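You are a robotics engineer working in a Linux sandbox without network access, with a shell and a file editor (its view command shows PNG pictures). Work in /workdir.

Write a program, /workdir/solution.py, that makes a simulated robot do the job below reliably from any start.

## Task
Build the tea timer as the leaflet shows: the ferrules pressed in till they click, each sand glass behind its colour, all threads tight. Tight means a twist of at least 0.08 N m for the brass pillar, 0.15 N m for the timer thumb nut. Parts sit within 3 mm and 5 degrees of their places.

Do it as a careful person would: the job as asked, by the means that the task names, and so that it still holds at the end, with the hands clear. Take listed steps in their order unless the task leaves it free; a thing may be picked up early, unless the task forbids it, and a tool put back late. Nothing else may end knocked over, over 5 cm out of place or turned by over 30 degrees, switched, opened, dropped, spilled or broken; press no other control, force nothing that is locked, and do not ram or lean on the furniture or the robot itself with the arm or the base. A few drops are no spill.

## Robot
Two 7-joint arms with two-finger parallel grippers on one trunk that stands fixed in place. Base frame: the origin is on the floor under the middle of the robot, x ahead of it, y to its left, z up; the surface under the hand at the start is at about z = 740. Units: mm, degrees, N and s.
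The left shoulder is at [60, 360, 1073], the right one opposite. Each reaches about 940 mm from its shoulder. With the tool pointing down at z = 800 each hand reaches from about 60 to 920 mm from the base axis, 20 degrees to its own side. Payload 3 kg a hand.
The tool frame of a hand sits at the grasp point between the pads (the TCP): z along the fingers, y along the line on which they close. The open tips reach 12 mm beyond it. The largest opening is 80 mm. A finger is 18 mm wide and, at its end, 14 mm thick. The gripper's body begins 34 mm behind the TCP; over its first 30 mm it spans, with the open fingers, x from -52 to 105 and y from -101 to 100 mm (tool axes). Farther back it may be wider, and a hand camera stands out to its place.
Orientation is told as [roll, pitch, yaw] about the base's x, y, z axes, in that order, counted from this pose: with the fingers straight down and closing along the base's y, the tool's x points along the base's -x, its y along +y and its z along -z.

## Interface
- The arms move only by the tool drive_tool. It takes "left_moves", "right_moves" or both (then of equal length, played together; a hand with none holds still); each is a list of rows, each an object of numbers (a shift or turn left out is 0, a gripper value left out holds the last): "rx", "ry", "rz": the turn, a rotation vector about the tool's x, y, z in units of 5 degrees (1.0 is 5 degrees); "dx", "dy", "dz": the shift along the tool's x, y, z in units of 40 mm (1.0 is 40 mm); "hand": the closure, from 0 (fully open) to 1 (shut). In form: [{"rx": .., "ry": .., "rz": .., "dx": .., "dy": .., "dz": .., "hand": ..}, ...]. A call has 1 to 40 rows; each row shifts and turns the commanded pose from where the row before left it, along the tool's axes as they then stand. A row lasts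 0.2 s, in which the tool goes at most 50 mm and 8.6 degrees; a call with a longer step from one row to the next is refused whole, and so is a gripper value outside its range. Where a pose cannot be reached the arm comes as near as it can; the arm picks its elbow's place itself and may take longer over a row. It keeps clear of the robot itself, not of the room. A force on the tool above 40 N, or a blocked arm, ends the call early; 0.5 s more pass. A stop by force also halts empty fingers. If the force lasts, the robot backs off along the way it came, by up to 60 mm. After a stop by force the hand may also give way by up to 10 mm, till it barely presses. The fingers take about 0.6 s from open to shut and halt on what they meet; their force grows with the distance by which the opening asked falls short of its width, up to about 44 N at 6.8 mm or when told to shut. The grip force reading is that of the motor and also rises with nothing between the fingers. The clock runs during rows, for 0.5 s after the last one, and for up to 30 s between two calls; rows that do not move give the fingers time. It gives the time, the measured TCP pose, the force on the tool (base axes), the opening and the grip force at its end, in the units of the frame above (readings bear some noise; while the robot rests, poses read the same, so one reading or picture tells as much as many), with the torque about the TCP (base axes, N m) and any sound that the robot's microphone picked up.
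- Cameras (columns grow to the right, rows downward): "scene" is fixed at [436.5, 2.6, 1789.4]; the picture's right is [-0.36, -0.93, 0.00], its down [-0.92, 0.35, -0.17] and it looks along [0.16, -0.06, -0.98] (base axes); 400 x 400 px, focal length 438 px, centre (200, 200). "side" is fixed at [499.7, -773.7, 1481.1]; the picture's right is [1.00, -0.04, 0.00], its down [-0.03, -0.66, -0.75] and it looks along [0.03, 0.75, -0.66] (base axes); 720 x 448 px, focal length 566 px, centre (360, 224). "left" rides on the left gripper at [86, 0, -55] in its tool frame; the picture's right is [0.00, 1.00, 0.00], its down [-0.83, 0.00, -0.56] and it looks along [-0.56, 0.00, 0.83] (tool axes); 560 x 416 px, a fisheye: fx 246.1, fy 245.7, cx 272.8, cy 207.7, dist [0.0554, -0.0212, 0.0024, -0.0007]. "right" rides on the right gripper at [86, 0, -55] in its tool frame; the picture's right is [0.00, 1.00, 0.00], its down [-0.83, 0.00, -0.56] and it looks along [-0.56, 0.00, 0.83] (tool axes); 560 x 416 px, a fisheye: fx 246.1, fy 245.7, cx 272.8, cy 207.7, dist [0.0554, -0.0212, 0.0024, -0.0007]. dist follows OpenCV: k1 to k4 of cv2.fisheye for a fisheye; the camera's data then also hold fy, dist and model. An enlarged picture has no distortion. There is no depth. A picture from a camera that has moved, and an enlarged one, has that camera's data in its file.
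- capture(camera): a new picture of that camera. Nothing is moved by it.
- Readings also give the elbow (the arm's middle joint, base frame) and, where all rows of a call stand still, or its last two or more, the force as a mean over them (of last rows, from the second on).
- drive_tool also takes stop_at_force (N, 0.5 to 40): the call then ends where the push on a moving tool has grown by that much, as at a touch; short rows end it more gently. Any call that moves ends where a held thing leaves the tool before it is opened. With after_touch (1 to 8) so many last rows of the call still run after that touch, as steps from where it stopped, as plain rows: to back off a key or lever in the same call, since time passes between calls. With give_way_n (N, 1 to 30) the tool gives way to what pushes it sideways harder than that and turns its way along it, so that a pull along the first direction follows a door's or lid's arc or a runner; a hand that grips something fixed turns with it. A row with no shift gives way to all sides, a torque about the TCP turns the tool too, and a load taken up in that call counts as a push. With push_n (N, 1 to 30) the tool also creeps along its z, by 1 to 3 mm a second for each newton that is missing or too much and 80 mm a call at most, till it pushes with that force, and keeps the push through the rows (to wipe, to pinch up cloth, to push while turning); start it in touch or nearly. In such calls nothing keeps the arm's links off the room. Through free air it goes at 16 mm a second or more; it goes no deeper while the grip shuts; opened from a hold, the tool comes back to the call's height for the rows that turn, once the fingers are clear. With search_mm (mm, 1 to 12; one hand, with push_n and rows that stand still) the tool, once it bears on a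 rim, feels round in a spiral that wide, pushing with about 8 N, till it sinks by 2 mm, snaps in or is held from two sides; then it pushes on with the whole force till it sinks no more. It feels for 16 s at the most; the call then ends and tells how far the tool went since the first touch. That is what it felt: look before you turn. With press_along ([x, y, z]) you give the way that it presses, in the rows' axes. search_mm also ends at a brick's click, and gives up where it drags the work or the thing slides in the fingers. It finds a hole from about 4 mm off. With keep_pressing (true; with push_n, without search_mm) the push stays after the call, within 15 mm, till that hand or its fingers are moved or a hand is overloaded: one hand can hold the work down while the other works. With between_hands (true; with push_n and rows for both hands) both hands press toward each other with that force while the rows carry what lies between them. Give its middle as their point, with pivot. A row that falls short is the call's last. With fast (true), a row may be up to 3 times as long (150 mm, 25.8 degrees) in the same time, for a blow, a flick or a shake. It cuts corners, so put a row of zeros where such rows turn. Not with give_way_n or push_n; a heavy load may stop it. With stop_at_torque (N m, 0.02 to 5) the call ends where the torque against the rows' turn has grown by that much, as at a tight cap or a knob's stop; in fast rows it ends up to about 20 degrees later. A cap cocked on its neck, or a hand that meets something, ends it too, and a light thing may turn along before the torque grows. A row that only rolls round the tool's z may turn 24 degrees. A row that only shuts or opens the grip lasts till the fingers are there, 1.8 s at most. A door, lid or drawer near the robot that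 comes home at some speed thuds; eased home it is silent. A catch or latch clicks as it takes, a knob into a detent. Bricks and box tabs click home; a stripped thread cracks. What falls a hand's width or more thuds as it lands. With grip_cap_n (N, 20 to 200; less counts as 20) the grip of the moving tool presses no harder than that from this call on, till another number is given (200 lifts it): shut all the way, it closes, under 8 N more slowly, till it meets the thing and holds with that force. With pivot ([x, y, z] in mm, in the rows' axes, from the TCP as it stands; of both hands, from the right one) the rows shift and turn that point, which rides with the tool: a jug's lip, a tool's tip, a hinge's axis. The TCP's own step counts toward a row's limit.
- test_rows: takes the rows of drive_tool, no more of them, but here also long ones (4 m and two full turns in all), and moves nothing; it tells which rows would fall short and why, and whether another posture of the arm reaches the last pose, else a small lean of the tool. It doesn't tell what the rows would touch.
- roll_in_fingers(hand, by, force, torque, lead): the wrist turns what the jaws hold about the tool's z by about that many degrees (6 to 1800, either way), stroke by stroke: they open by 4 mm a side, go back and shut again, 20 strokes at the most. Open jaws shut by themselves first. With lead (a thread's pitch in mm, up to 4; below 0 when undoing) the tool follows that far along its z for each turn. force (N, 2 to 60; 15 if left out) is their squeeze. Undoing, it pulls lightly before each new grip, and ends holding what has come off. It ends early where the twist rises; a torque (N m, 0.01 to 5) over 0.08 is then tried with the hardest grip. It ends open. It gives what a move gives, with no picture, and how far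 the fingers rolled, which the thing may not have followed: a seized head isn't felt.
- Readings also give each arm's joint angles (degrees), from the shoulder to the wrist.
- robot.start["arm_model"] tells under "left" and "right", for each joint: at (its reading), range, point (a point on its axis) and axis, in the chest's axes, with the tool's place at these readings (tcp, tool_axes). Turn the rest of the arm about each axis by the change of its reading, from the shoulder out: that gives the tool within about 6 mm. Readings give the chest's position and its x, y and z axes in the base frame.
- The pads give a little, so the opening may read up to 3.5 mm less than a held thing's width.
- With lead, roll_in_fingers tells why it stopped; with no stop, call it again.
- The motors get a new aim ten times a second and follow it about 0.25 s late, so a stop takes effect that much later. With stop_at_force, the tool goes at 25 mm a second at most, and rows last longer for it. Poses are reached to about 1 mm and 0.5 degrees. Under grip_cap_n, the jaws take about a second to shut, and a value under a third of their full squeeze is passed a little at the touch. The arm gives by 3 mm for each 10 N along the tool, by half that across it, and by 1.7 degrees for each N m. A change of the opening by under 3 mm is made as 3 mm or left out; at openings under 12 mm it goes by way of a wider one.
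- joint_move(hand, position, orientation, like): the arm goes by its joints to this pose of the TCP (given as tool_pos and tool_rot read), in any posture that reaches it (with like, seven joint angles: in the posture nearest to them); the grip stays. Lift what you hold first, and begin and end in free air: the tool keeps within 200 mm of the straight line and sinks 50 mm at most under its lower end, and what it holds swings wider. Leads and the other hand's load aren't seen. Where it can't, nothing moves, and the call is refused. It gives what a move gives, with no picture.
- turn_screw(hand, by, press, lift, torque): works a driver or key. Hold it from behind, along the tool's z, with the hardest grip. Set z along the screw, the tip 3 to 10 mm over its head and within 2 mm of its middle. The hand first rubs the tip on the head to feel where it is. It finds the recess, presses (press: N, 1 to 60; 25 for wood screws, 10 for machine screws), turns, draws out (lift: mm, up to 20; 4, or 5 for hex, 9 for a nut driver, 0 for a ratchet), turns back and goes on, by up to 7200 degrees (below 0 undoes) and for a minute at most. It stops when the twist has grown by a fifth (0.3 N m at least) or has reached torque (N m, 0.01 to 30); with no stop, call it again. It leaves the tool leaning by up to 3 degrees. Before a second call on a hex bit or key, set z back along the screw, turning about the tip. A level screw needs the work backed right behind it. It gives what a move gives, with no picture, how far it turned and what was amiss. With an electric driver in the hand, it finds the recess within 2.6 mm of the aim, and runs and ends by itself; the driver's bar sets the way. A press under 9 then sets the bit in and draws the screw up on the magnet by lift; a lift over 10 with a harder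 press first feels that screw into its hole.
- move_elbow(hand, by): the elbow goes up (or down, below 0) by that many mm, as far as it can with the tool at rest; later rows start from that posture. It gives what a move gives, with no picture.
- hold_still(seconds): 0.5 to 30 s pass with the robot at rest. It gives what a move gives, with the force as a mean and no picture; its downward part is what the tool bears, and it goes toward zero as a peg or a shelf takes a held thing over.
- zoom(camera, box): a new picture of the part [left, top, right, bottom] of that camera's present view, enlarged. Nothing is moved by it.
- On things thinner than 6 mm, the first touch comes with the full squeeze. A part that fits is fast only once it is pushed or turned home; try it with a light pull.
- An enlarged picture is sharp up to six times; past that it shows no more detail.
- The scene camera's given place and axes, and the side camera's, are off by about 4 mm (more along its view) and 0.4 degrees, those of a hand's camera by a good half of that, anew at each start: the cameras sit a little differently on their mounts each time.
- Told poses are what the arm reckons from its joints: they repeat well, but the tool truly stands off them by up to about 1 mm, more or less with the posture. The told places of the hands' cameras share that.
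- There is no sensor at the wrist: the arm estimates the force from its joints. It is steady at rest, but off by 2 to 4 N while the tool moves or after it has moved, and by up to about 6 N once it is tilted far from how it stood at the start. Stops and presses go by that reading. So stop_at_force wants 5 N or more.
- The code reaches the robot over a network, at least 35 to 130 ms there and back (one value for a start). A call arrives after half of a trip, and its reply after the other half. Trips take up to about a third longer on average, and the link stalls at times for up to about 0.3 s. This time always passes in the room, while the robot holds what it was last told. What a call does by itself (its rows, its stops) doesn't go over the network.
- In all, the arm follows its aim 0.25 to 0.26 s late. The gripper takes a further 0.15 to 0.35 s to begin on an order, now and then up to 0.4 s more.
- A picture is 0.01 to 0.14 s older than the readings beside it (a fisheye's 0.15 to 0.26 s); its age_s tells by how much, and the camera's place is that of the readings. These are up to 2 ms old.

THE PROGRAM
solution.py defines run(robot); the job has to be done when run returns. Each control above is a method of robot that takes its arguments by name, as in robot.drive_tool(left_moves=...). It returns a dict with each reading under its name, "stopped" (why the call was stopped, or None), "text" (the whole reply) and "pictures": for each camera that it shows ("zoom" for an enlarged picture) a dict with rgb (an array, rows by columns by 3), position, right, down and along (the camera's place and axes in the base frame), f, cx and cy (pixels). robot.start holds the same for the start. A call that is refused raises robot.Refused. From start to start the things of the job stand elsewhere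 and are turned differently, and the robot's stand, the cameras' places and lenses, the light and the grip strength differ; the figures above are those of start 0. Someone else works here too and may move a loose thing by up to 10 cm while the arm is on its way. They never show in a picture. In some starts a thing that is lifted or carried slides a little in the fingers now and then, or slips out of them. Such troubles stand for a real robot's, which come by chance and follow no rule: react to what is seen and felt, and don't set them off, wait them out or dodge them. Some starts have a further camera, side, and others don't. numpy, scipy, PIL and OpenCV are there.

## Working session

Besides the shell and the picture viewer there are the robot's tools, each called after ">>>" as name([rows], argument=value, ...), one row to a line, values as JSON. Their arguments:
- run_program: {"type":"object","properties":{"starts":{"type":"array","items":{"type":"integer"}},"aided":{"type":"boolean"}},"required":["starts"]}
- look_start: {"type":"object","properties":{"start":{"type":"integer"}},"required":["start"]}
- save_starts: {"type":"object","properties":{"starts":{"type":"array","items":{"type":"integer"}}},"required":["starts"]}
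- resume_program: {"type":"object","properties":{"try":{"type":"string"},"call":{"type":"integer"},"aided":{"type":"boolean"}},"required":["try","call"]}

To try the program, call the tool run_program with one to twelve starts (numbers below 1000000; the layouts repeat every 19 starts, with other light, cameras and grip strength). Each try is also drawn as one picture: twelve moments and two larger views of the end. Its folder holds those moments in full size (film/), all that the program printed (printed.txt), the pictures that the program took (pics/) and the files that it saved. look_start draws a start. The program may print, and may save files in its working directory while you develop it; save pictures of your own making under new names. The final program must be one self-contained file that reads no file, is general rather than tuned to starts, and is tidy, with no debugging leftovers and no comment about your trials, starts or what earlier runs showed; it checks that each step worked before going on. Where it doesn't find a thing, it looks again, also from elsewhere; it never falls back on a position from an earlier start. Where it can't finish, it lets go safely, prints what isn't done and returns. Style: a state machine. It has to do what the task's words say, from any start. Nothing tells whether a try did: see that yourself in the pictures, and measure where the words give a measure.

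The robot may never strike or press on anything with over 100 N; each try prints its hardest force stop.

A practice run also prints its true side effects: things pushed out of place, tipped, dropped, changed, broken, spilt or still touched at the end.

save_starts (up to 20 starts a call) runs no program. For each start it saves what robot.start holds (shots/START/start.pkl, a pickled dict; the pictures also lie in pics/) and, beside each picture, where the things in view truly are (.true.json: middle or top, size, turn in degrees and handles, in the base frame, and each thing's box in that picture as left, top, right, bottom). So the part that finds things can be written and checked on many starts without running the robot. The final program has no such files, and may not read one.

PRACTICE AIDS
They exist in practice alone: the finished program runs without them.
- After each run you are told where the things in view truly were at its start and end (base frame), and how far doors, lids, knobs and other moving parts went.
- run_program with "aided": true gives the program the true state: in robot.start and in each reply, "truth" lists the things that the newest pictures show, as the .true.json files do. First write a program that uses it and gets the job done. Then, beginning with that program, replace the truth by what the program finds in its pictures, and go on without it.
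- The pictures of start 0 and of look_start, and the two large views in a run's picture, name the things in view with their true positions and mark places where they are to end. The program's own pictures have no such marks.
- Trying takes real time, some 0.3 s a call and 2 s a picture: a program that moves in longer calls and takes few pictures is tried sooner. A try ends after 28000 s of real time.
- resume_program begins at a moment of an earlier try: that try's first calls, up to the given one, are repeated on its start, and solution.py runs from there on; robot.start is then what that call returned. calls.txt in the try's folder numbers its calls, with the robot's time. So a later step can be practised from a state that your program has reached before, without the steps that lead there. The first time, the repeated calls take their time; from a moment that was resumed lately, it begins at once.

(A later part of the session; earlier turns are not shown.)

```bash
cd /workdir; ls -la src dev; cat src/mk.sh; cat src/a_head.py src/b_vision.py
```

```text
dev:
total 128
drwxr-xr-x  2 agent agent 4096 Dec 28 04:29 .
drwxr-xr-x 10 agent agent 4096 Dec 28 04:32 ..
-rw-r--r--  1 agent agent  693 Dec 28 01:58 common.py
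-rw-r--r--  1 agent agent 1529 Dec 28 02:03 e1.py
-rw-r--r--  1 agent agent  788 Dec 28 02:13 e2.py
-rw-r--r--  1 agent agent 2003 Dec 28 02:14 e3.py
-rw-r--r--  1 agent agent 2158 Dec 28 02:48 e4.py
-rw-r--r--  1 agent agent 2796 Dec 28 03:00 e5.py
-rw-r--r--  1 agent agent 1266 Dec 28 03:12 e6.py
-rw-r--r--  1 agent agent 2056 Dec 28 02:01 kin.py
-rw-r--r--  1 agent agent  738 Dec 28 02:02 lay.py
-rw-r--r--  1 agent agent 1124 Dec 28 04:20 ld.py
-rw-r--r--  1 agent agent 3794 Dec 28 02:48 lib.py
-rwxr-xr-x  1 agent agent  365 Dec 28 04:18 log.sh
-rw-r--r--  1 agent agent  652 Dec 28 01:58 m.py
-rwxr-xr-x  1 agent agent   75 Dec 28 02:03 mk.sh
-rw-r--r--  1 agent agent 1125 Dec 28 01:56 mont.py
-rw-r--r--  1 agent agent 1423 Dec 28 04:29 n1.py
-rw-r--r--  1 agent agent 2167 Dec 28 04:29 n2.py
-rw-r--r--  1 agent agent 1937 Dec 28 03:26 p1.py
-rw-r--r--  1 agent agent 2103 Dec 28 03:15 s1.py
-rw-r--r--  1 agent agent  622 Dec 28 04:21 sol.py
-rw-r--r--  1 agent agent  871 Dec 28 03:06 t1.py
-rw-r--r--  1 agent agent  800 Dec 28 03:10 t2.py
-rw-r--r--  1 agent agent  253 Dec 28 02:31 times.sh
-rw-r--r--  1 agent agent 3188 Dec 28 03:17 v1.py
-rw-r--r--  1 agent agent 2731 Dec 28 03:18 v2.py
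-rw-r--r--  1 agent agent 1623 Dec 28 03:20 v3.py
-rw-r--r--  1 agent agent  895 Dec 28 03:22 v4.py
-rw-r--r--  1 agent agent 1231 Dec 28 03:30 v5.py
-rw-r--r--  1 agent agent 1628 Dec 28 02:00 vis.py
-rw-r--r--  1 agent agent 1720 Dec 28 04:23 x1.py

src:
total 88
drwxr-xr-x  2 agent agent  4096 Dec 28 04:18 .
drwxr-xr-x 10 agent agent  4096 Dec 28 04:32 ..
-rw-r--r--  1 agent agent  1349 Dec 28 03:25 a_head.py
-rw-r--r--  1 agent agent 11809 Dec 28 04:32 b_vision.py
-rw-r--r--  1 agent agent 15571 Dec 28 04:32 c_kit.py
-rw-r--r--  1 agent agent  7883 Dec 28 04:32 d_arm.py
-rw-r--r--  1 agent agent  9700 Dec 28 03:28 e_plan.py
-rw-r--r--  1 agent agent 15872 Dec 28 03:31 f_job.py
-rwxr-xr-x  1 agent agent   234 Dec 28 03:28 mk.sh
-rw-r--r--  1 agent agent  4850 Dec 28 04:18 z_debug.py
#!/bin/bash
cd /workdir/src
if [ "$1" = final ]; then cat [a-f]_*.py > ../solution.py; else cat [a-f]_*.py z_debug.py $1 > ../solution.py; fi
python -c "import ast;ast.parse(open('/workdir/solution.py').read())"; wc -l ../solution.py
"""Builds the tea timer: pillars, ferrules, sand glasses, bar and thumb nuts.

All lengths are in mm, angles in degrees, and places in the robot's base frame.
"""
import enum
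import itertools
import math
from dataclasses import dataclass

import cv2
import numpy as np
from scipy.ndimage import gaussian_filter1d
from scipy.optimize import least_squares
from scipy.spatial.transform import Rotation

UP = np.array([0.0, 0.0, 1.0])
TOOL_DOWN = np.diag([-1.0, 1.0, -1.0])
TABLE = 740.0
WORK_AREA = np.array([[260.0, -560.0], [940.0, 560.0]])


def unit(v):
    return v / np.linalg.norm(v, axis=-1, keepdims=True)


def at_height(p, z):
    return np.array([p[0], p[1], z], float)


def apart(a, b):
    """Level distance between two points."""
    return math.hypot(a[0] - b[0], a[1] - b[1])


def wrap(angle, period=360.0):
    return (angle + period / 2) % period - period / 2


def turn(vector):
    """Rotation matrix of a rotation vector in degrees."""
    return Rotation.from_rotvec(vector, degrees=True).as_matrix()


def turn_vector(matrix):
    return Rotation.from_matrix(matrix).as_rotvec(degrees=True)


def about_z(angle):
    return turn(np.multiply.outer(angle, UP))


def heading(v):
    return math.degrees(math.atan2(v[1], v[0]))


def grid(*axes):
    return np.stack(np.meshgrid(*axes, indexing="ij"), -1).reshape(-1, len(axes))


# ---------------------------------------------------------------- pictures

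def ramp(x, low, high):
    return np.clip((x - low) / (high - low), 0.0, 1.0)


# How much a pixel looks like a material, from its log lightness, yellowness
# and redness against the table's.
MATERIALS = {
    "brass": lambda l, y, r: ramp(y, 0.15, 0.5) * ramp(r, -0.3, -0.1),
    "yellow": lambda l, y, r: ramp(y, 0.1, 0.5) * ramp(r, -0.3, -0.1),
    "green": lambda l, y, r: ramp(-r, 0.12, 0.35),
    "red": lambda l, y, r: ramp(r - 0.5 * np.maximum(y, 0), 0.15, 0.45),
    "walnut": lambda l, y, r: ramp(r, 0.05, 0.2) * ramp(-y, -0.5, -0.3) * ramp(-l, 0.1, 0.4),
    "beech": lambda l, y, r: ramp(y, 0.04, 0.15) * ramp(r, 0.02, 0.1) * ramp(l, -0.8, -0.55),
    "paper": lambda l, y, r: ramp(-y, 0.0, 0.1),
    "slate": lambda l, y, r: ramp(-y, 0.02, 0.12) * ramp(-l, 0.05, 0.3),
}


class Camera:
    """A pinhole or fisheye camera, from a picture's data."""

    def __init__(self, picture):
        self.f = np.array([picture["f"], picture.get("fy", picture["f"])], float)
        self.centre = np.array([picture["cx"], picture["cy"]], float)
        self.dist = picture["dist"] if picture.get("model") == "fisheye" else None
        self.size = np.array(picture["rgb"].shape[1::-1])
        self.eye = np.array(picture["position"], float)
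        self.axes = np.array([picture[k] for k in ("right", "down", "along")], float)

    def project(self, points):
        local = (points - self.eye) @ self.axes.T
        across, depth = local[..., :2], local[..., 2:]
        if self.dist is None:
            return self.centre + self.f * across / np.maximum(depth, 1e-3)
        radius = np.linalg.norm(across, axis=-1, keepdims=True) + 1e-9
        angle = np.arctan2(radius, depth)
        bent = angle * np.polyval([*self.dist[::-1], 1.0], angle ** 2)
        return self.centre + self.f * across * bent / radius


class View(Camera):
    """A picture in which points of the room can be looked up.

    `white` is the table's tone in this camera; `hand` is the TCP, the tool's axes
    and the opening, for a camera that rides on a hand.
    """

    def __init__(self, picture, white=None, hand=None):
        super().__init__(picture)
        self.hand, self.maps, self.told = hand, {}, (self.eye, self.axes)
        rgb = cv2.GaussianBlur(picture["rgb"].astype(np.float32), (0, 0), 0.7)
        red, green, blue = np.moveaxis(np.log(rgb + 10), -1, 0)
        self.tones = np.stack([green, green - blue, red - green], -1)
        self.white = self.table_tone() if white is None else white

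    def remount(self, mount):
        """Corrects the camera's told place by a shift and a turn in the tool's axes."""
        tool = self.hand[1]
        self.eye = self.told[0] + tool @ mount[:3]
        self.axes = self.told[1] @ turn(tool @ mount[3:]).T
        return self

    def pixels(self, points):
        """Row and column of each point, and whether the picture can show it."""
        u = self.project(points)
        shown = ((u >= 0) & (u < self.size)).all(-1)
        if self.dist is not None:
            shown &= np.linalg.norm((u - self.centre) / self.f, axis=-1) < 1.1
        if self.hand is not None:
            tcp, tool, gap = self.hand
            eye, local = (self.eye - tcp) @ tool, (points - tcp) @ tool
            share = (eye[0] - 9) / np.maximum(eye[0] - local[..., 0], 1e-3)
            y = np.abs(eye[1] + share * (local[..., 1] - eye[1]))
            z = eye[2] + share * (local[..., 2] - eye[2])
            finger = (z < 14) & (y > 0.42 * gap - 1) & (y < gap / 2 + 32)
            shown &= (share > 1) | ~(finger | (z < -28))
        u = np.clip(u, 0, self.size - 1).astype(int)
        return u[..., 1], u[..., 0], shown

    def table_tone(self):
        spots = grid(np.arange(350, 820, 10.0), np.arange(-450, 450, 10.0), [TABLE])
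        row, column, shown = self.pixels(spots)
        return np.median(self.tones[row[shown], column[shown]], axis=0)

    def sample(self, material, points):
        if material not in self.maps:
            gain = 1.6 if self.white[0] > math.log(255) else 1.0  # overexposure washes colours out
            tones = (self.tones - self.white) * [1.0, gain, gain]
            self.maps[material] = MATERIALS[material](*np.moveaxis(tones, -1, 0))
        row, column, shown = self.pixels(points)
        return self.maps[material][row, column], shown


# ---------------------------------------------------------------- shapes

@dataclass
class Solid:
    """An upright cylinder (size = radius) or box (size = half sides) in a thing's frame."""
    material: str
    size: object
    low: float
    high: float
    at: tuple = (0.0, 0.0)
    edges: str = "low high sides"

    @property
    def middle(self):
        return np.array([*self.at, (self.low + self.high) / 2])

    def outline(self, eye):
        """Points of the silhouette from each eye, their outward directions, and which count."""
        eye = eye - [*self.at, 0.0]
        if np.isscalar(self.size):
            normal = about_z(np.arange(0, 360, 15.0))[:, :, 0]
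            ring = self.size * normal
        else:
            steps = np.linspace(-0.85, 0.85, 6)
            ring = np.array([p for s in (1, -1) for t in steps for p in ((s, t, 0), (t, s, 0))])
            normal = np.trunc(ring)
            ring = ring * [*self.size, 0.0]
        faces_eye = eye @ normal.T > (ring * normal).sum(1)
        points, outward, counts = [], [], []
        for name, z, sign in (("low", self.low, -1), ("high", self.high, 1)):
            if name in self.edges:
                points.append(np.broadcast_to(ring + z * UP, faces_eye.shape + (3,)))
                sight = unit(points[-1] - eye[:, None])
                across = unit(np.cross(sight, np.cross(UP, normal)))
                side = np.sign((across * (normal + sign * UP)).sum(-1, keepdims=True))
                outward.append(across * side)
                counts.append(faces_eye != (sign * (eye[:, 2:] - z) > 0))
        if np.isscalar(self.size) and self.high > self.low and "sides" in self.edges:
            distance = np.hypot(eye[:, 0], eye[:, 1])
            spread = np.arccos(np.minimum(self.size / distance, 1.0))
            heights = np.linspace(self.low, self.high, 2 + min(int(self.high - self.low) // 4, 8))
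            for sign in (1, -1):
                angle = np.arctan2(eye[:, 1], eye[:, 0]) + sign * spread
                radial = np.stack([np.cos(angle), np.sin(angle), 0 * angle], -1)[:, None]
                points.append(self.size * radial + heights[:, None] * UP)
                outward.append(np.broadcast_to(radial, points[-1].shape))
                counts.append(np.broadcast_to((distance > self.size)[:, None], points[-1].shape[:2]))
        return (np.concatenate(points, 1) + [*self.at, 0.0], np.concatenate(outward, 1),
                np.concatenate(counts, 1))


def contrast(views, solids, places, axes, margins):
    """For each pose, how well the solids' outlines part their material from the rest (0 to 1)."""
    axes = np.broadcast_to(axes, (len(places), 3, 3))
    total, seen, due = np.zeros((3, len(places)))
    for view in views:
        eye = np.einsum("nij,ni->nj", axes, view.eye - places)
        weight = view.f[0] / np.linalg.norm(eye, axis=1)
        most = 0
        for solid in solids:
            points, outward, counts = solid.outline(eye)
            points = points @ axes.transpose(0, 2, 1) + places[:, None]
            outward = outward @ axes.transpose(0, 2, 1)
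            for margin in margins:
                inner, shown = view.sample(solid.material, points - margin * outward)
                outer, also = view.sample(solid.material, points + margin * outward)
                used = counts & shown & also
                total += weight * ((inner - outer) * used).sum(1)
                seen += weight * used.sum(1)
                most = most + counts.sum(1)
        due = np.maximum(due, weight * most)
    return total / (np.maximum(seen, 0.6 * min(len(views), 2.2) * due) + 1e-9)


def edge_offsets(view, solid, place, axes, reach):
    """Outline points of a posed solid, their outward directions, how far out the
    picture's edge lies within `reach`, and how clear that edge is."""
    points, outward, counts = solid.outline(((view.eye - place) @ axes)[None])
    points, outward = points[counts] @ axes.T + place, outward[counts] @ axes.T
    pixel = np.linalg.norm(place + axes[:, 2] * solid.high - view.eye) / view.f[0]
    steps = np.linspace(-1, 1, 41) * max(reach, 3 * pixel)
    values, shown = view.sample(solid.material, points[:, None] + steps[:, None] * outward[:, None])
    drop = -np.gradient(gaussian_filter1d(values, 2.0, axis=1), axis=1)
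    peak = np.argmax(drop * (1 - 0.3 * np.linspace(-1, 1, 41) ** 2), axis=1)
    near = np.maximum(drop, 0) * (np.abs(np.arange(41) - peak[:, None]) <= 6)
    clear = near.sum(1) * shown.all(1) * (np.abs(peak - 20) < 18)
    return points, outward, near @ steps / (near.sum(1) + 1e-9), clear / max(0.3, pixel)


def fit(views, solids, place, axes, doubt, reach=4.0, frame=np.eye(3), about=0.0):
    """Fits a pose to the edges in the views; returns place, axes and contrast.

    `doubt` holds the likely errors of the given pose, along and about the axes of
    `frame`; turns are about the point of its axis at height `about`.
    """
    scale = np.kron(np.eye(2), frame) * np.r_[doubt[:3], np.radians(doubt[3:])]
    state = np.zeros(6)
    for reach in np.geomspace(reach, 0.8, 6):
        middle = place + about * axes[:, 2]
        found = [edge_offsets(v, s, place, axes, reach) for v in views for s in solids]
        points, outward, offset, clear = (np.concatenate(part) for part in zip(*found))
        slope = np.c_[outward, np.cross(points - middle, outward)] @ scale
        step = np.zeros(6)
        for _ in range(4):
            weight = clear ** 2 / (1 + ((offset - slope @ step) / (0.35 * reach)) ** 2) ** 2
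            step = np.linalg.solve((slope.T * weight) @ slope + np.eye(6),
                                   (slope.T * weight) @ offset - state)
        state += step
        move = scale @ step
        axes = turn(np.degrees(move[3:])) @ axes
        place = middle + move[:3] - about * axes[:, 2]
    margin = max(0.8, 1.5 * min(np.linalg.norm(place - v.eye) / v.f[0] for v in views))
    return place, axes, contrast(views, solids, place[None], axes, (margin,))[0]


def likeness(views, material, points, least_views=1):
    """For each point, the share of the views showing it in which it looks like the material."""
    values, shown = zip(*(view.sample(material, points) for view in views))
    return (np.array(values) * shown).sum(0) / np.maximum(np.sum(shown, 0), least_views)


def best_poses(views, solids, places, axes, most, spacing, margin):
    """Those of the given poses that match the views best and lie apart; best first."""
    scores = np.concatenate([[]] + [contrast(views, solids, places[i:i + 2000], axes[i:i + 2000], (margin,))
                                    for i in range(0, len(places), 2000)])
    found = []
    while len(found) < most and len(scores) and scores.max() > 0.1:
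        best = np.argmax(scores)
        found.append((places[best], axes[best], scores[best]))
        scores = scores * (np.linalg.norm(places - places[best], axis=1) > spacing)
    return found


def search(views, solids, spots, poses, most, spacing, margin=3.5):
    """The best places among `spots`, each tried in all of `poses`; best first."""
    inside = poses @ solids[0].middle
    spots = spots[likeness(views, solids[0].material, spots + inside[0] * UP) > 0.4]
    places = (spots[:, None] - inside * [1, 1, 0]).reshape(-1, 3)
    return best_poses(views, solids, places, np.tile(poses, (len(spots), 1, 1)), most, spacing, margin)
```

```bash
cd /workdir; cat src/c_kit.py
```

```text
# ---------------------------------------------------------------- the kit

def ring(radius, step=30.0):
    return radius * about_z(np.arange(0, 360, step))[:, :, 0]


def surface(size, low, high, at=(0.0, 0.0)):
    """Points on an upright cylinder (size = radius) or on the top of a box (half sides)."""
    if np.isscalar(size):
        levels = np.linspace(low, high, 2 + int(high - low) // 12)
        points = (ring(size) + np.multiply.outer(levels, UP)[:, None]).reshape(-1, 3)
    else:
        points = grid(*[np.linspace(-s, s, 2 + int(s / 5.5)) for s in size], [high])
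    return points + [*at, 0.0]


@dataclass
class Kind:
    solids: list            # how it looks as it is laid out
    points: np.ndarray      # the room that it takes
    count: int = 1
    rest: float = TABLE     # the height of its origin as it is laid out
    period: float = 0.0     # the turn after which it looks the same; 0 if it is round
    grip: float = 0.0       # the height above its foot at which it is held; 0 if it is not a part
    width: float = 0.0      # its width there
    squeeze: float = 200.0  # the most that the fingers may press it with
    whole: list = None      # how it looks in the open, if that differs
    held: list = None       # how it looks in the hand, if that differs
    sunk: list = None       # how it looks in its slot, if that differs
    core: np.ndarray = None  # points that lie well inside its material
    bore: tuple = None      # the height of its hollow end, the hollow's radius and the rim's

    def __post_init__(self):
        self.whole = self.whole or self.solids
        self.held = self.held or self.whole
        self.sunk = self.sunk or self.solids
        self.height = self.points[:, 2].max()
        self.slender = self.height > 50


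def sand_glass(colour):
    cap = Solid(colour, 9.8, 69.8, 88.7)
    return Kind([cap], surface(10, 0, 90), rest=746, grip=82, width=19.6, squeeze=20,
                whole=[cap, Solid(colour, 9.8, 1.3, 20.2)],
                held=[cap, Solid(colour, 9.8, 1.3, 20.2, edges="low sides")],
                core=grid([0.0], [0.0], [7, 14, 76, 83]))


SLOT_LINE = 6.0
DOTS = [Solid(colour, 9, 22, 22, (u, -25))
        for colour, u in (("green", -37), ("yellow", 0), ("red", 37))]
DOT_PLACES = np.array([dot.middle for dot in DOTS])
STUDS = np.array([[-78, SLOT_LINE, 0.0], [78, SLOT_LINE, 0.0]])
NUT_SKIRT = Solid("brass", 7.5, 0.3, 3, edges="low")

# In the order in which they are looked for: the plainest first.
KINDS = {
    "base": Kind(DOTS + [Solid("slate", (98, 40), 1, 22)],
                 np.vstack([surface((98, 40), 0, 22)] + [surface(3, 22, 32, s[:2]) for s in STUDS]),
                 period=360),
    "bar": Kind([Solid("walnut", (94.6, 18), 1, 14)], surface((95, 18), 0, 15),
                period=180, grip=13, width=35.8, core=grid([-86, -45, 45, 86], [-8.0, 8.0], [7.5])),
    "pillar": Kind([Solid("brass", 6.55, 20, 60, edges="sides"),
                    Solid("brass", 9, 0.5, 12, edges="low"),
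                    Solid("brass", 9, 76, 82, edges="high"),
                    Solid("brass", 8.5, 75, 81, edges="sides"),
                    Solid("brass", 2.85, 92, 107, edges="high sides")],
                   np.vstack([surface(9, 0, 82), surface(3, 82, 108)]),
                   count=2, rest=750, grip=81, width=17.5, core=grid([0.0], [0.0], [6, 22, 60, 78])),
    "ferrule": Kind([Solid("brass", 13, 0, 18, edges="low high"),
                     Solid("brass", 12.6, 1, 17, edges="sides")],
                    surface(13.5, 0, 18), count=3, grip=20.5, width=26,
                    sunk=[Solid("brass", 13, 0, 18, edges="high"),
                          Solid("brass", 12.6, 8, 17, edges="sides")],
                    core=surface(7, 9, 9)[:12:3], bore=(18, 10.5, 12)),
    "green glass": sand_glass("green"),
    "red glass": sand_glass("red"),
    "yellow glass": sand_glass("yellow"),
    "nut": Kind([Solid("brass", 10.7, 5, 16.2)], surface(11, 0, 17), count=2, grip=16, width=21.2,
                whole=[Solid("brass", 10.7, 5, 16.2), NUT_SKIRT],
                held=[Solid("brass", 10.7, 5, 16.2, edges="high"), NUT_SKIRT],
                core=surface(6, 10, 10)[:12:3], bore=(0, 2.6, 5.8)),
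    "board": Kind([Solid("beech", (70, 35), 0, 10)], surface((70, 35), 0, 14), period=180),
    "holder": Kind([Solid("beech", (85, 30), 0, 24)], surface((85, 30), 0, 24), period=180),
    "leaflet": Kind([Solid("paper", (164, 210), 0, 0.5)],
                    grid(np.arange(-164, 165, 14.0), np.arange(-230, 231, 14.0), [8.0]), rest=873),
}
LEAFLET_LEAN = 54.0


@dataclass(eq=False)
class Thing:
    name: str
    place: np.ndarray
    axes: np.ndarray
    unsure: bool = False    # it may lie anyhow, and wants a look from all round
    examined: bool = False  # its pose comes from such a look

    @property
    def kind(self):
        return KINDS[self.name]

    @property
    def yaw(self):
        return heading(self.axes[:, 0])

    @property
    def lean(self):
        return math.degrees(math.acos(np.clip(self.axes[2, 2], -1, 1)))

    @property
    def middle(self):
        return self.to_room(self.kind.height / 2 * UP)

    def to_room(self, points):
        return points @ self.axes.T + self.place

    def points(self):
        return self.to_room(self.kind.points)

    def turned_over(self):
        return Thing(self.name, self.to_room(self.kind.height * UP), self.axes * [-1, 1, -1])

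    def contains(self, points):
        """Which of the points lie in it, or too near it to be the middle of another part."""
        local, body = (points - self.place) @ self.axes, self.kind.solids[-1]
        if np.isscalar(body.size):
            inside = np.hypot(local[:, 0], local[:, 1]) < self.kind.width / 2 + 4
            return inside & (local[:, 2] > -4) & (local[:, 2] < self.kind.height + 4)
        inside = (np.abs(local[:, :2]) < body.size).all(1)
        return inside & (local[:, 2] > -20) & (local[:, 2] < (20 if self.name == "leaflet" else body.high))


@dataclass(eq=False)
class Step:
    """One part to be fitted. The heights are those of the part's foot."""
    name: str
    along: float         # its slot's place along the base
    entry: float         # where it meets the rim or the stud's tip
    landed: float        # where it rests once it has been put in
    home: float          # where it ends
    torque: float = 0.0  # the twist that it is screwed to
    done: bool = False

    def on(self, base, height=None):
        slot = base.to_room(np.array([self.along, SLOT_LINE, 0.0]))
        return Thing(self.name, at_height(slot, self.home if height is None else height), base.axes)


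def leaflet_steps():
    ends = STUDS[:, 0]
    return ([Step("pillar", u, 772, 766, 762, torque=0.16) for u in ends]
            + [Step("ferrule", dot.at[0], 762, 756.5, 755) for dot in DOTS]
            + [Step(dot.material + " glass", dot.at[0], 773, 759, 759) for dot in DOTS]
            + [Step("bar", 0, 870, 844, 844)]
            + [Step("nut", u, 870, 865, 859, torque=0.25) for u in ends])


# ---------------------------------------------------------------- finding things

def laid_out(views, name):
    """Likely poses of things of one kind that stand as they were laid out, best first."""
    kind = KINDS[name]
    if name == "leaflet":
        spots = grid(np.arange(760, 1150, 10.0), np.arange(-400, 400, 20.0), [kind.rest])
        poses = about_z(np.arange(-32, 33, 4.0)) @ turn([0, -LEAFLET_LEAN, 0])
        return search(views, kind.solids, spots, poses, 1, 0, margin=10)
    pitch = 7.0 if kind.period == 180 else 3.5
    spots = grid(*[np.arange(low, high, pitch) for low, high in WORK_AREA.T], [kind.rest])
    poses = about_z(np.arange(0, kind.period or 1, 6.0))
    if kind.period:
        found = search(views, kind.solids, spots, poses, 3, 70, margin=5.0)
    else:
        found = search(views, kind.solids, spots, poses, kind.count + 6, 18)
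    doubt = [5, 5, 0, 0, 0, 4 if kind.period else 0]
    return [fit(views, kind.solids, place, axes, doubt, 6)[:2] + (score,) for place, axes, score in found]


def attitudes(kind):
    """The axes in which a fallen part may have come to rest."""
    if kind.period:
        leans = [(lean, 30) for lean in range(-40, 41, 10)]
    else:
        leans = [(lean, 1 + int(35 * math.sin(math.radians(lean)))) for lean in range(0, 181, 15)]
    return np.concatenate([about_z(np.arange(count) * (kind.period or 360) / count) @ turn([0, lean, 0])
                           for lean, count in leans])


def lying_anyhow(views, name, spots, poses, others, spacing, margin):
    """Likely poses of a part that lies on one of the spots, clear of the others; best first."""
    kind, key = KINDS[name], KINDS[name].whole[0]
    spots = np.vstack([some[likeness(views, key.material, some, 2) > 0.55]
                       for some in np.array_split(spots, 1 + len(spots) // 50000)])
    for thing in others:
        spots = spots[~thing.contains(spots)]
    places, axes = [np.zeros((0, 3))], [np.zeros((0, 3, 3))]
    for pose in poses:
        tried = spots - pose @ key.middle
        tried = tried[tried[:, 2] + (kind.points @ pose[2]).min() > TABLE - 6]
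        tried = tried[likeness(views, key.material, tried[:, None] + kind.core @ pose.T, 2).mean(1) > 0.6]
        places.append(tried)
        axes.append(np.broadcast_to(pose, (len(tried), 3, 3)))
    places, axes = np.concatenate(places), np.concatenate(axes)
    some = np.random.default_rng(0).permutation(len(places))[:12000]
    return best_poses(views, kind.whole, places[some], axes[some], 8, spacing, margin)


def find_things(views, wanted, known, fitted, shunned):
    """Up to wanted[name] things of each kind, at the places of the `known` ones if they are still there.

    `fitted(base)` gives the parts that are on the base; `shunned` are spots at which nothing was found.
    """
    things = []

    def missing(name):
        return wanted[name] > sum(thing.name == name for thing in things)

    def taken():
        return things + [part for thing in things if thing.name == "base" for part in fitted(thing)]

    def least_score(name):
        kind = KINDS[name]
        return 0.35 if name in ("base", "bar") else 0.55 if name == "ferrule" else 0.45 if kind.grip else 0.25

    def trust(place, score):
        return score - 0.15 * sum(apart(place, spot) < 20 for spot in shunned)

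    for thing in known:
        if missing(thing.name) and thing.name != "leaflet" and not thing.unsure:
            score = contrast(views, thing.kind.solids, thing.place[None], thing.axes, (3.5,))[0]
            if score > least_score(thing.name):
                things.append(thing)
    for name, kind in KINDS.items():
        stand = not kind.grip and name != "base"
        for place, axes, score in laid_out(views, name) if missing(name) else []:
            rivals = [thing for thing in taken() if thing.kind.period or not stand]
            free = all(np.linalg.norm((t.points() - place)[:, :2], axis=1).min() > 14 for t in rivals)
            if free and missing(name) and trust(place, score) > least_score(name):
                things.append(Thing(name, place, axes))
    for name, kind in KINDS.items():
        if kind.grip and missing(name):
            pitch = 7.0 if kind.period else 5.0
            spots = grid(*[np.arange(low, high, pitch) for low, high in WORK_AREA.T], np.arange(747, 885, pitch))
            poses = np.eye(3)[None] if kind.bore else attitudes(kind)
            found = [Thing(name, place, axes, unsure=True) for place, axes, score in
                     sorted(lying_anyhow(views, name, spots, poses, taken(), 25, 4.0), key=lambda f: -trust(f[0], f[2]))
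                     if trust(place, score) > 0.15]
            things += found[:1]
    return things


def way_round(views, thing):
    """Above 0 if the views show the part's hollow at the end where it should be; below 0 if at the other.

    Brass that mirrors brass looks redder than the rim round it.
    """
    height, radius, rim = thing.kind.bore
    hollow = np.vstack([ring(radius * share, 10) for share in (0.25, 0.5, 0.75)])
    evidence = 0.0
    for view, end in itertools.product(views, (0.0, thing.kind.height)):
        facing = unit(view.eye - thing.to_room(end * UP)) @ thing.axes[:, 2] * (1 if end else -1)
        inner, outer = (thing.to_room(points + end * UP) for points in (hollow, ring(rim, 10)))
        if facing > 0.3 and likeness([view], "brass", outer).mean() > 0.5:
            inner, outer = (view.tones[view.pixels(points)[:2]][:, 2] for points in (inner, outer))
            redder = np.clip(np.percentile(inner, 80) - np.median(outer), 0, 0.16) - 0.08
            evidence += facing * redder * (1 if end == height else -1)
    return evidence


def examine_views(views, guess, others):
    """The part that close views from all round show near `guess`, in whatever pose; or None."""
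    names = [name for name, kind in KINDS.items() if kind.bore] if guess.kind.bore else [guess.name]
    steps = np.arange(-30, 31, 3.0)
    spots = guess.to_room(guess.kind.whole[0].middle) + grid(steps, steps, steps)
    starts = [(name, guess.place, guess.axes) for name in names]
    if guess.name == "pillar":
        spots = np.vstack([spots, guess.turned_over().to_room(guess.kind.whole[0].middle) + grid(steps, steps, steps)])
    for name in names:
        found = lying_anyhow(views, name, spots, attitudes(KINDS[name]), others, 3, 2.5)
        starts += [(name, place, axes) for place, axes, _ in found]
    best, most = None, 0.35
    for name, place, axes in starts:
        kind = KINDS[name]
        doubt = [3, 3, 3, 10, 10, 5 * bool(kind.period)]
        place, axes, score = fit(views, kind.whole, place, axes, doubt, 5, axes, kind.height / 2)
        thing = Thing(name, place, axes)
        if score > most and not any(other.contains(thing.middle[None])[0] for other in others):
            best, most = thing, score
    if best is None:
        return None
    if way_round(views, best) < 0 if best.kind.bore else best.lean > 90 and best.name != "pillar":
        best = best.turned_over()
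    if not best.kind.period:
        middle = best.middle
        best.axes = turn(best.lean * (best.lean > 5) * unit(np.cross(UP, best.axes[:, 2]) + 1e-9))
        best.place = middle - best.kind.height / 2 * best.axes[:, 2]
    best.examined = True
    return best


def calibrate(views, base):
    """Finds a hand camera's mounting error from views of the base's dots.

    Returns the mount, the base and the remaining error in mm.
    """
    marks = []
    for view in views:
        place, axes, _ = fit([view], DOTS, base.place, base.axes, [6, 6, 0, 0, 0, 4], 9)
        for dot in DOTS:
            spot, _, score = fit([view], [dot], place, axes, [3, 3, 0, 0, 0, 0], 2)
            if score > 0.4:
                marks.append((view, dot.middle, view.project(spot + axes @ dot.middle)))

    def moved(x):
        return Thing("base", base.place + [x[6], x[7], 0], about_z(x[8]) @ base.axes)

    def errors(x):
        result, shifted = [], moved(x)
        for view, local, pixel in marks:
            spot = shifted.to_room(local)
            miss = view.remount(x[:6]).project(spot) - pixel
            result += list(miss * np.linalg.norm(spot - view.eye) / view.f)
        return np.r_[result, x[:3] * 0.12, x[3:6] * 1.2]

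    if len(marks) < 2 * len(views):
        return None, base, math.inf
    x = least_squares(errors, np.zeros(9), loss="soft_l1", f_scale=0.3).x
    return x[:6], moved(x), math.sqrt(np.mean(errors(x)[:-6] ** 2))
```

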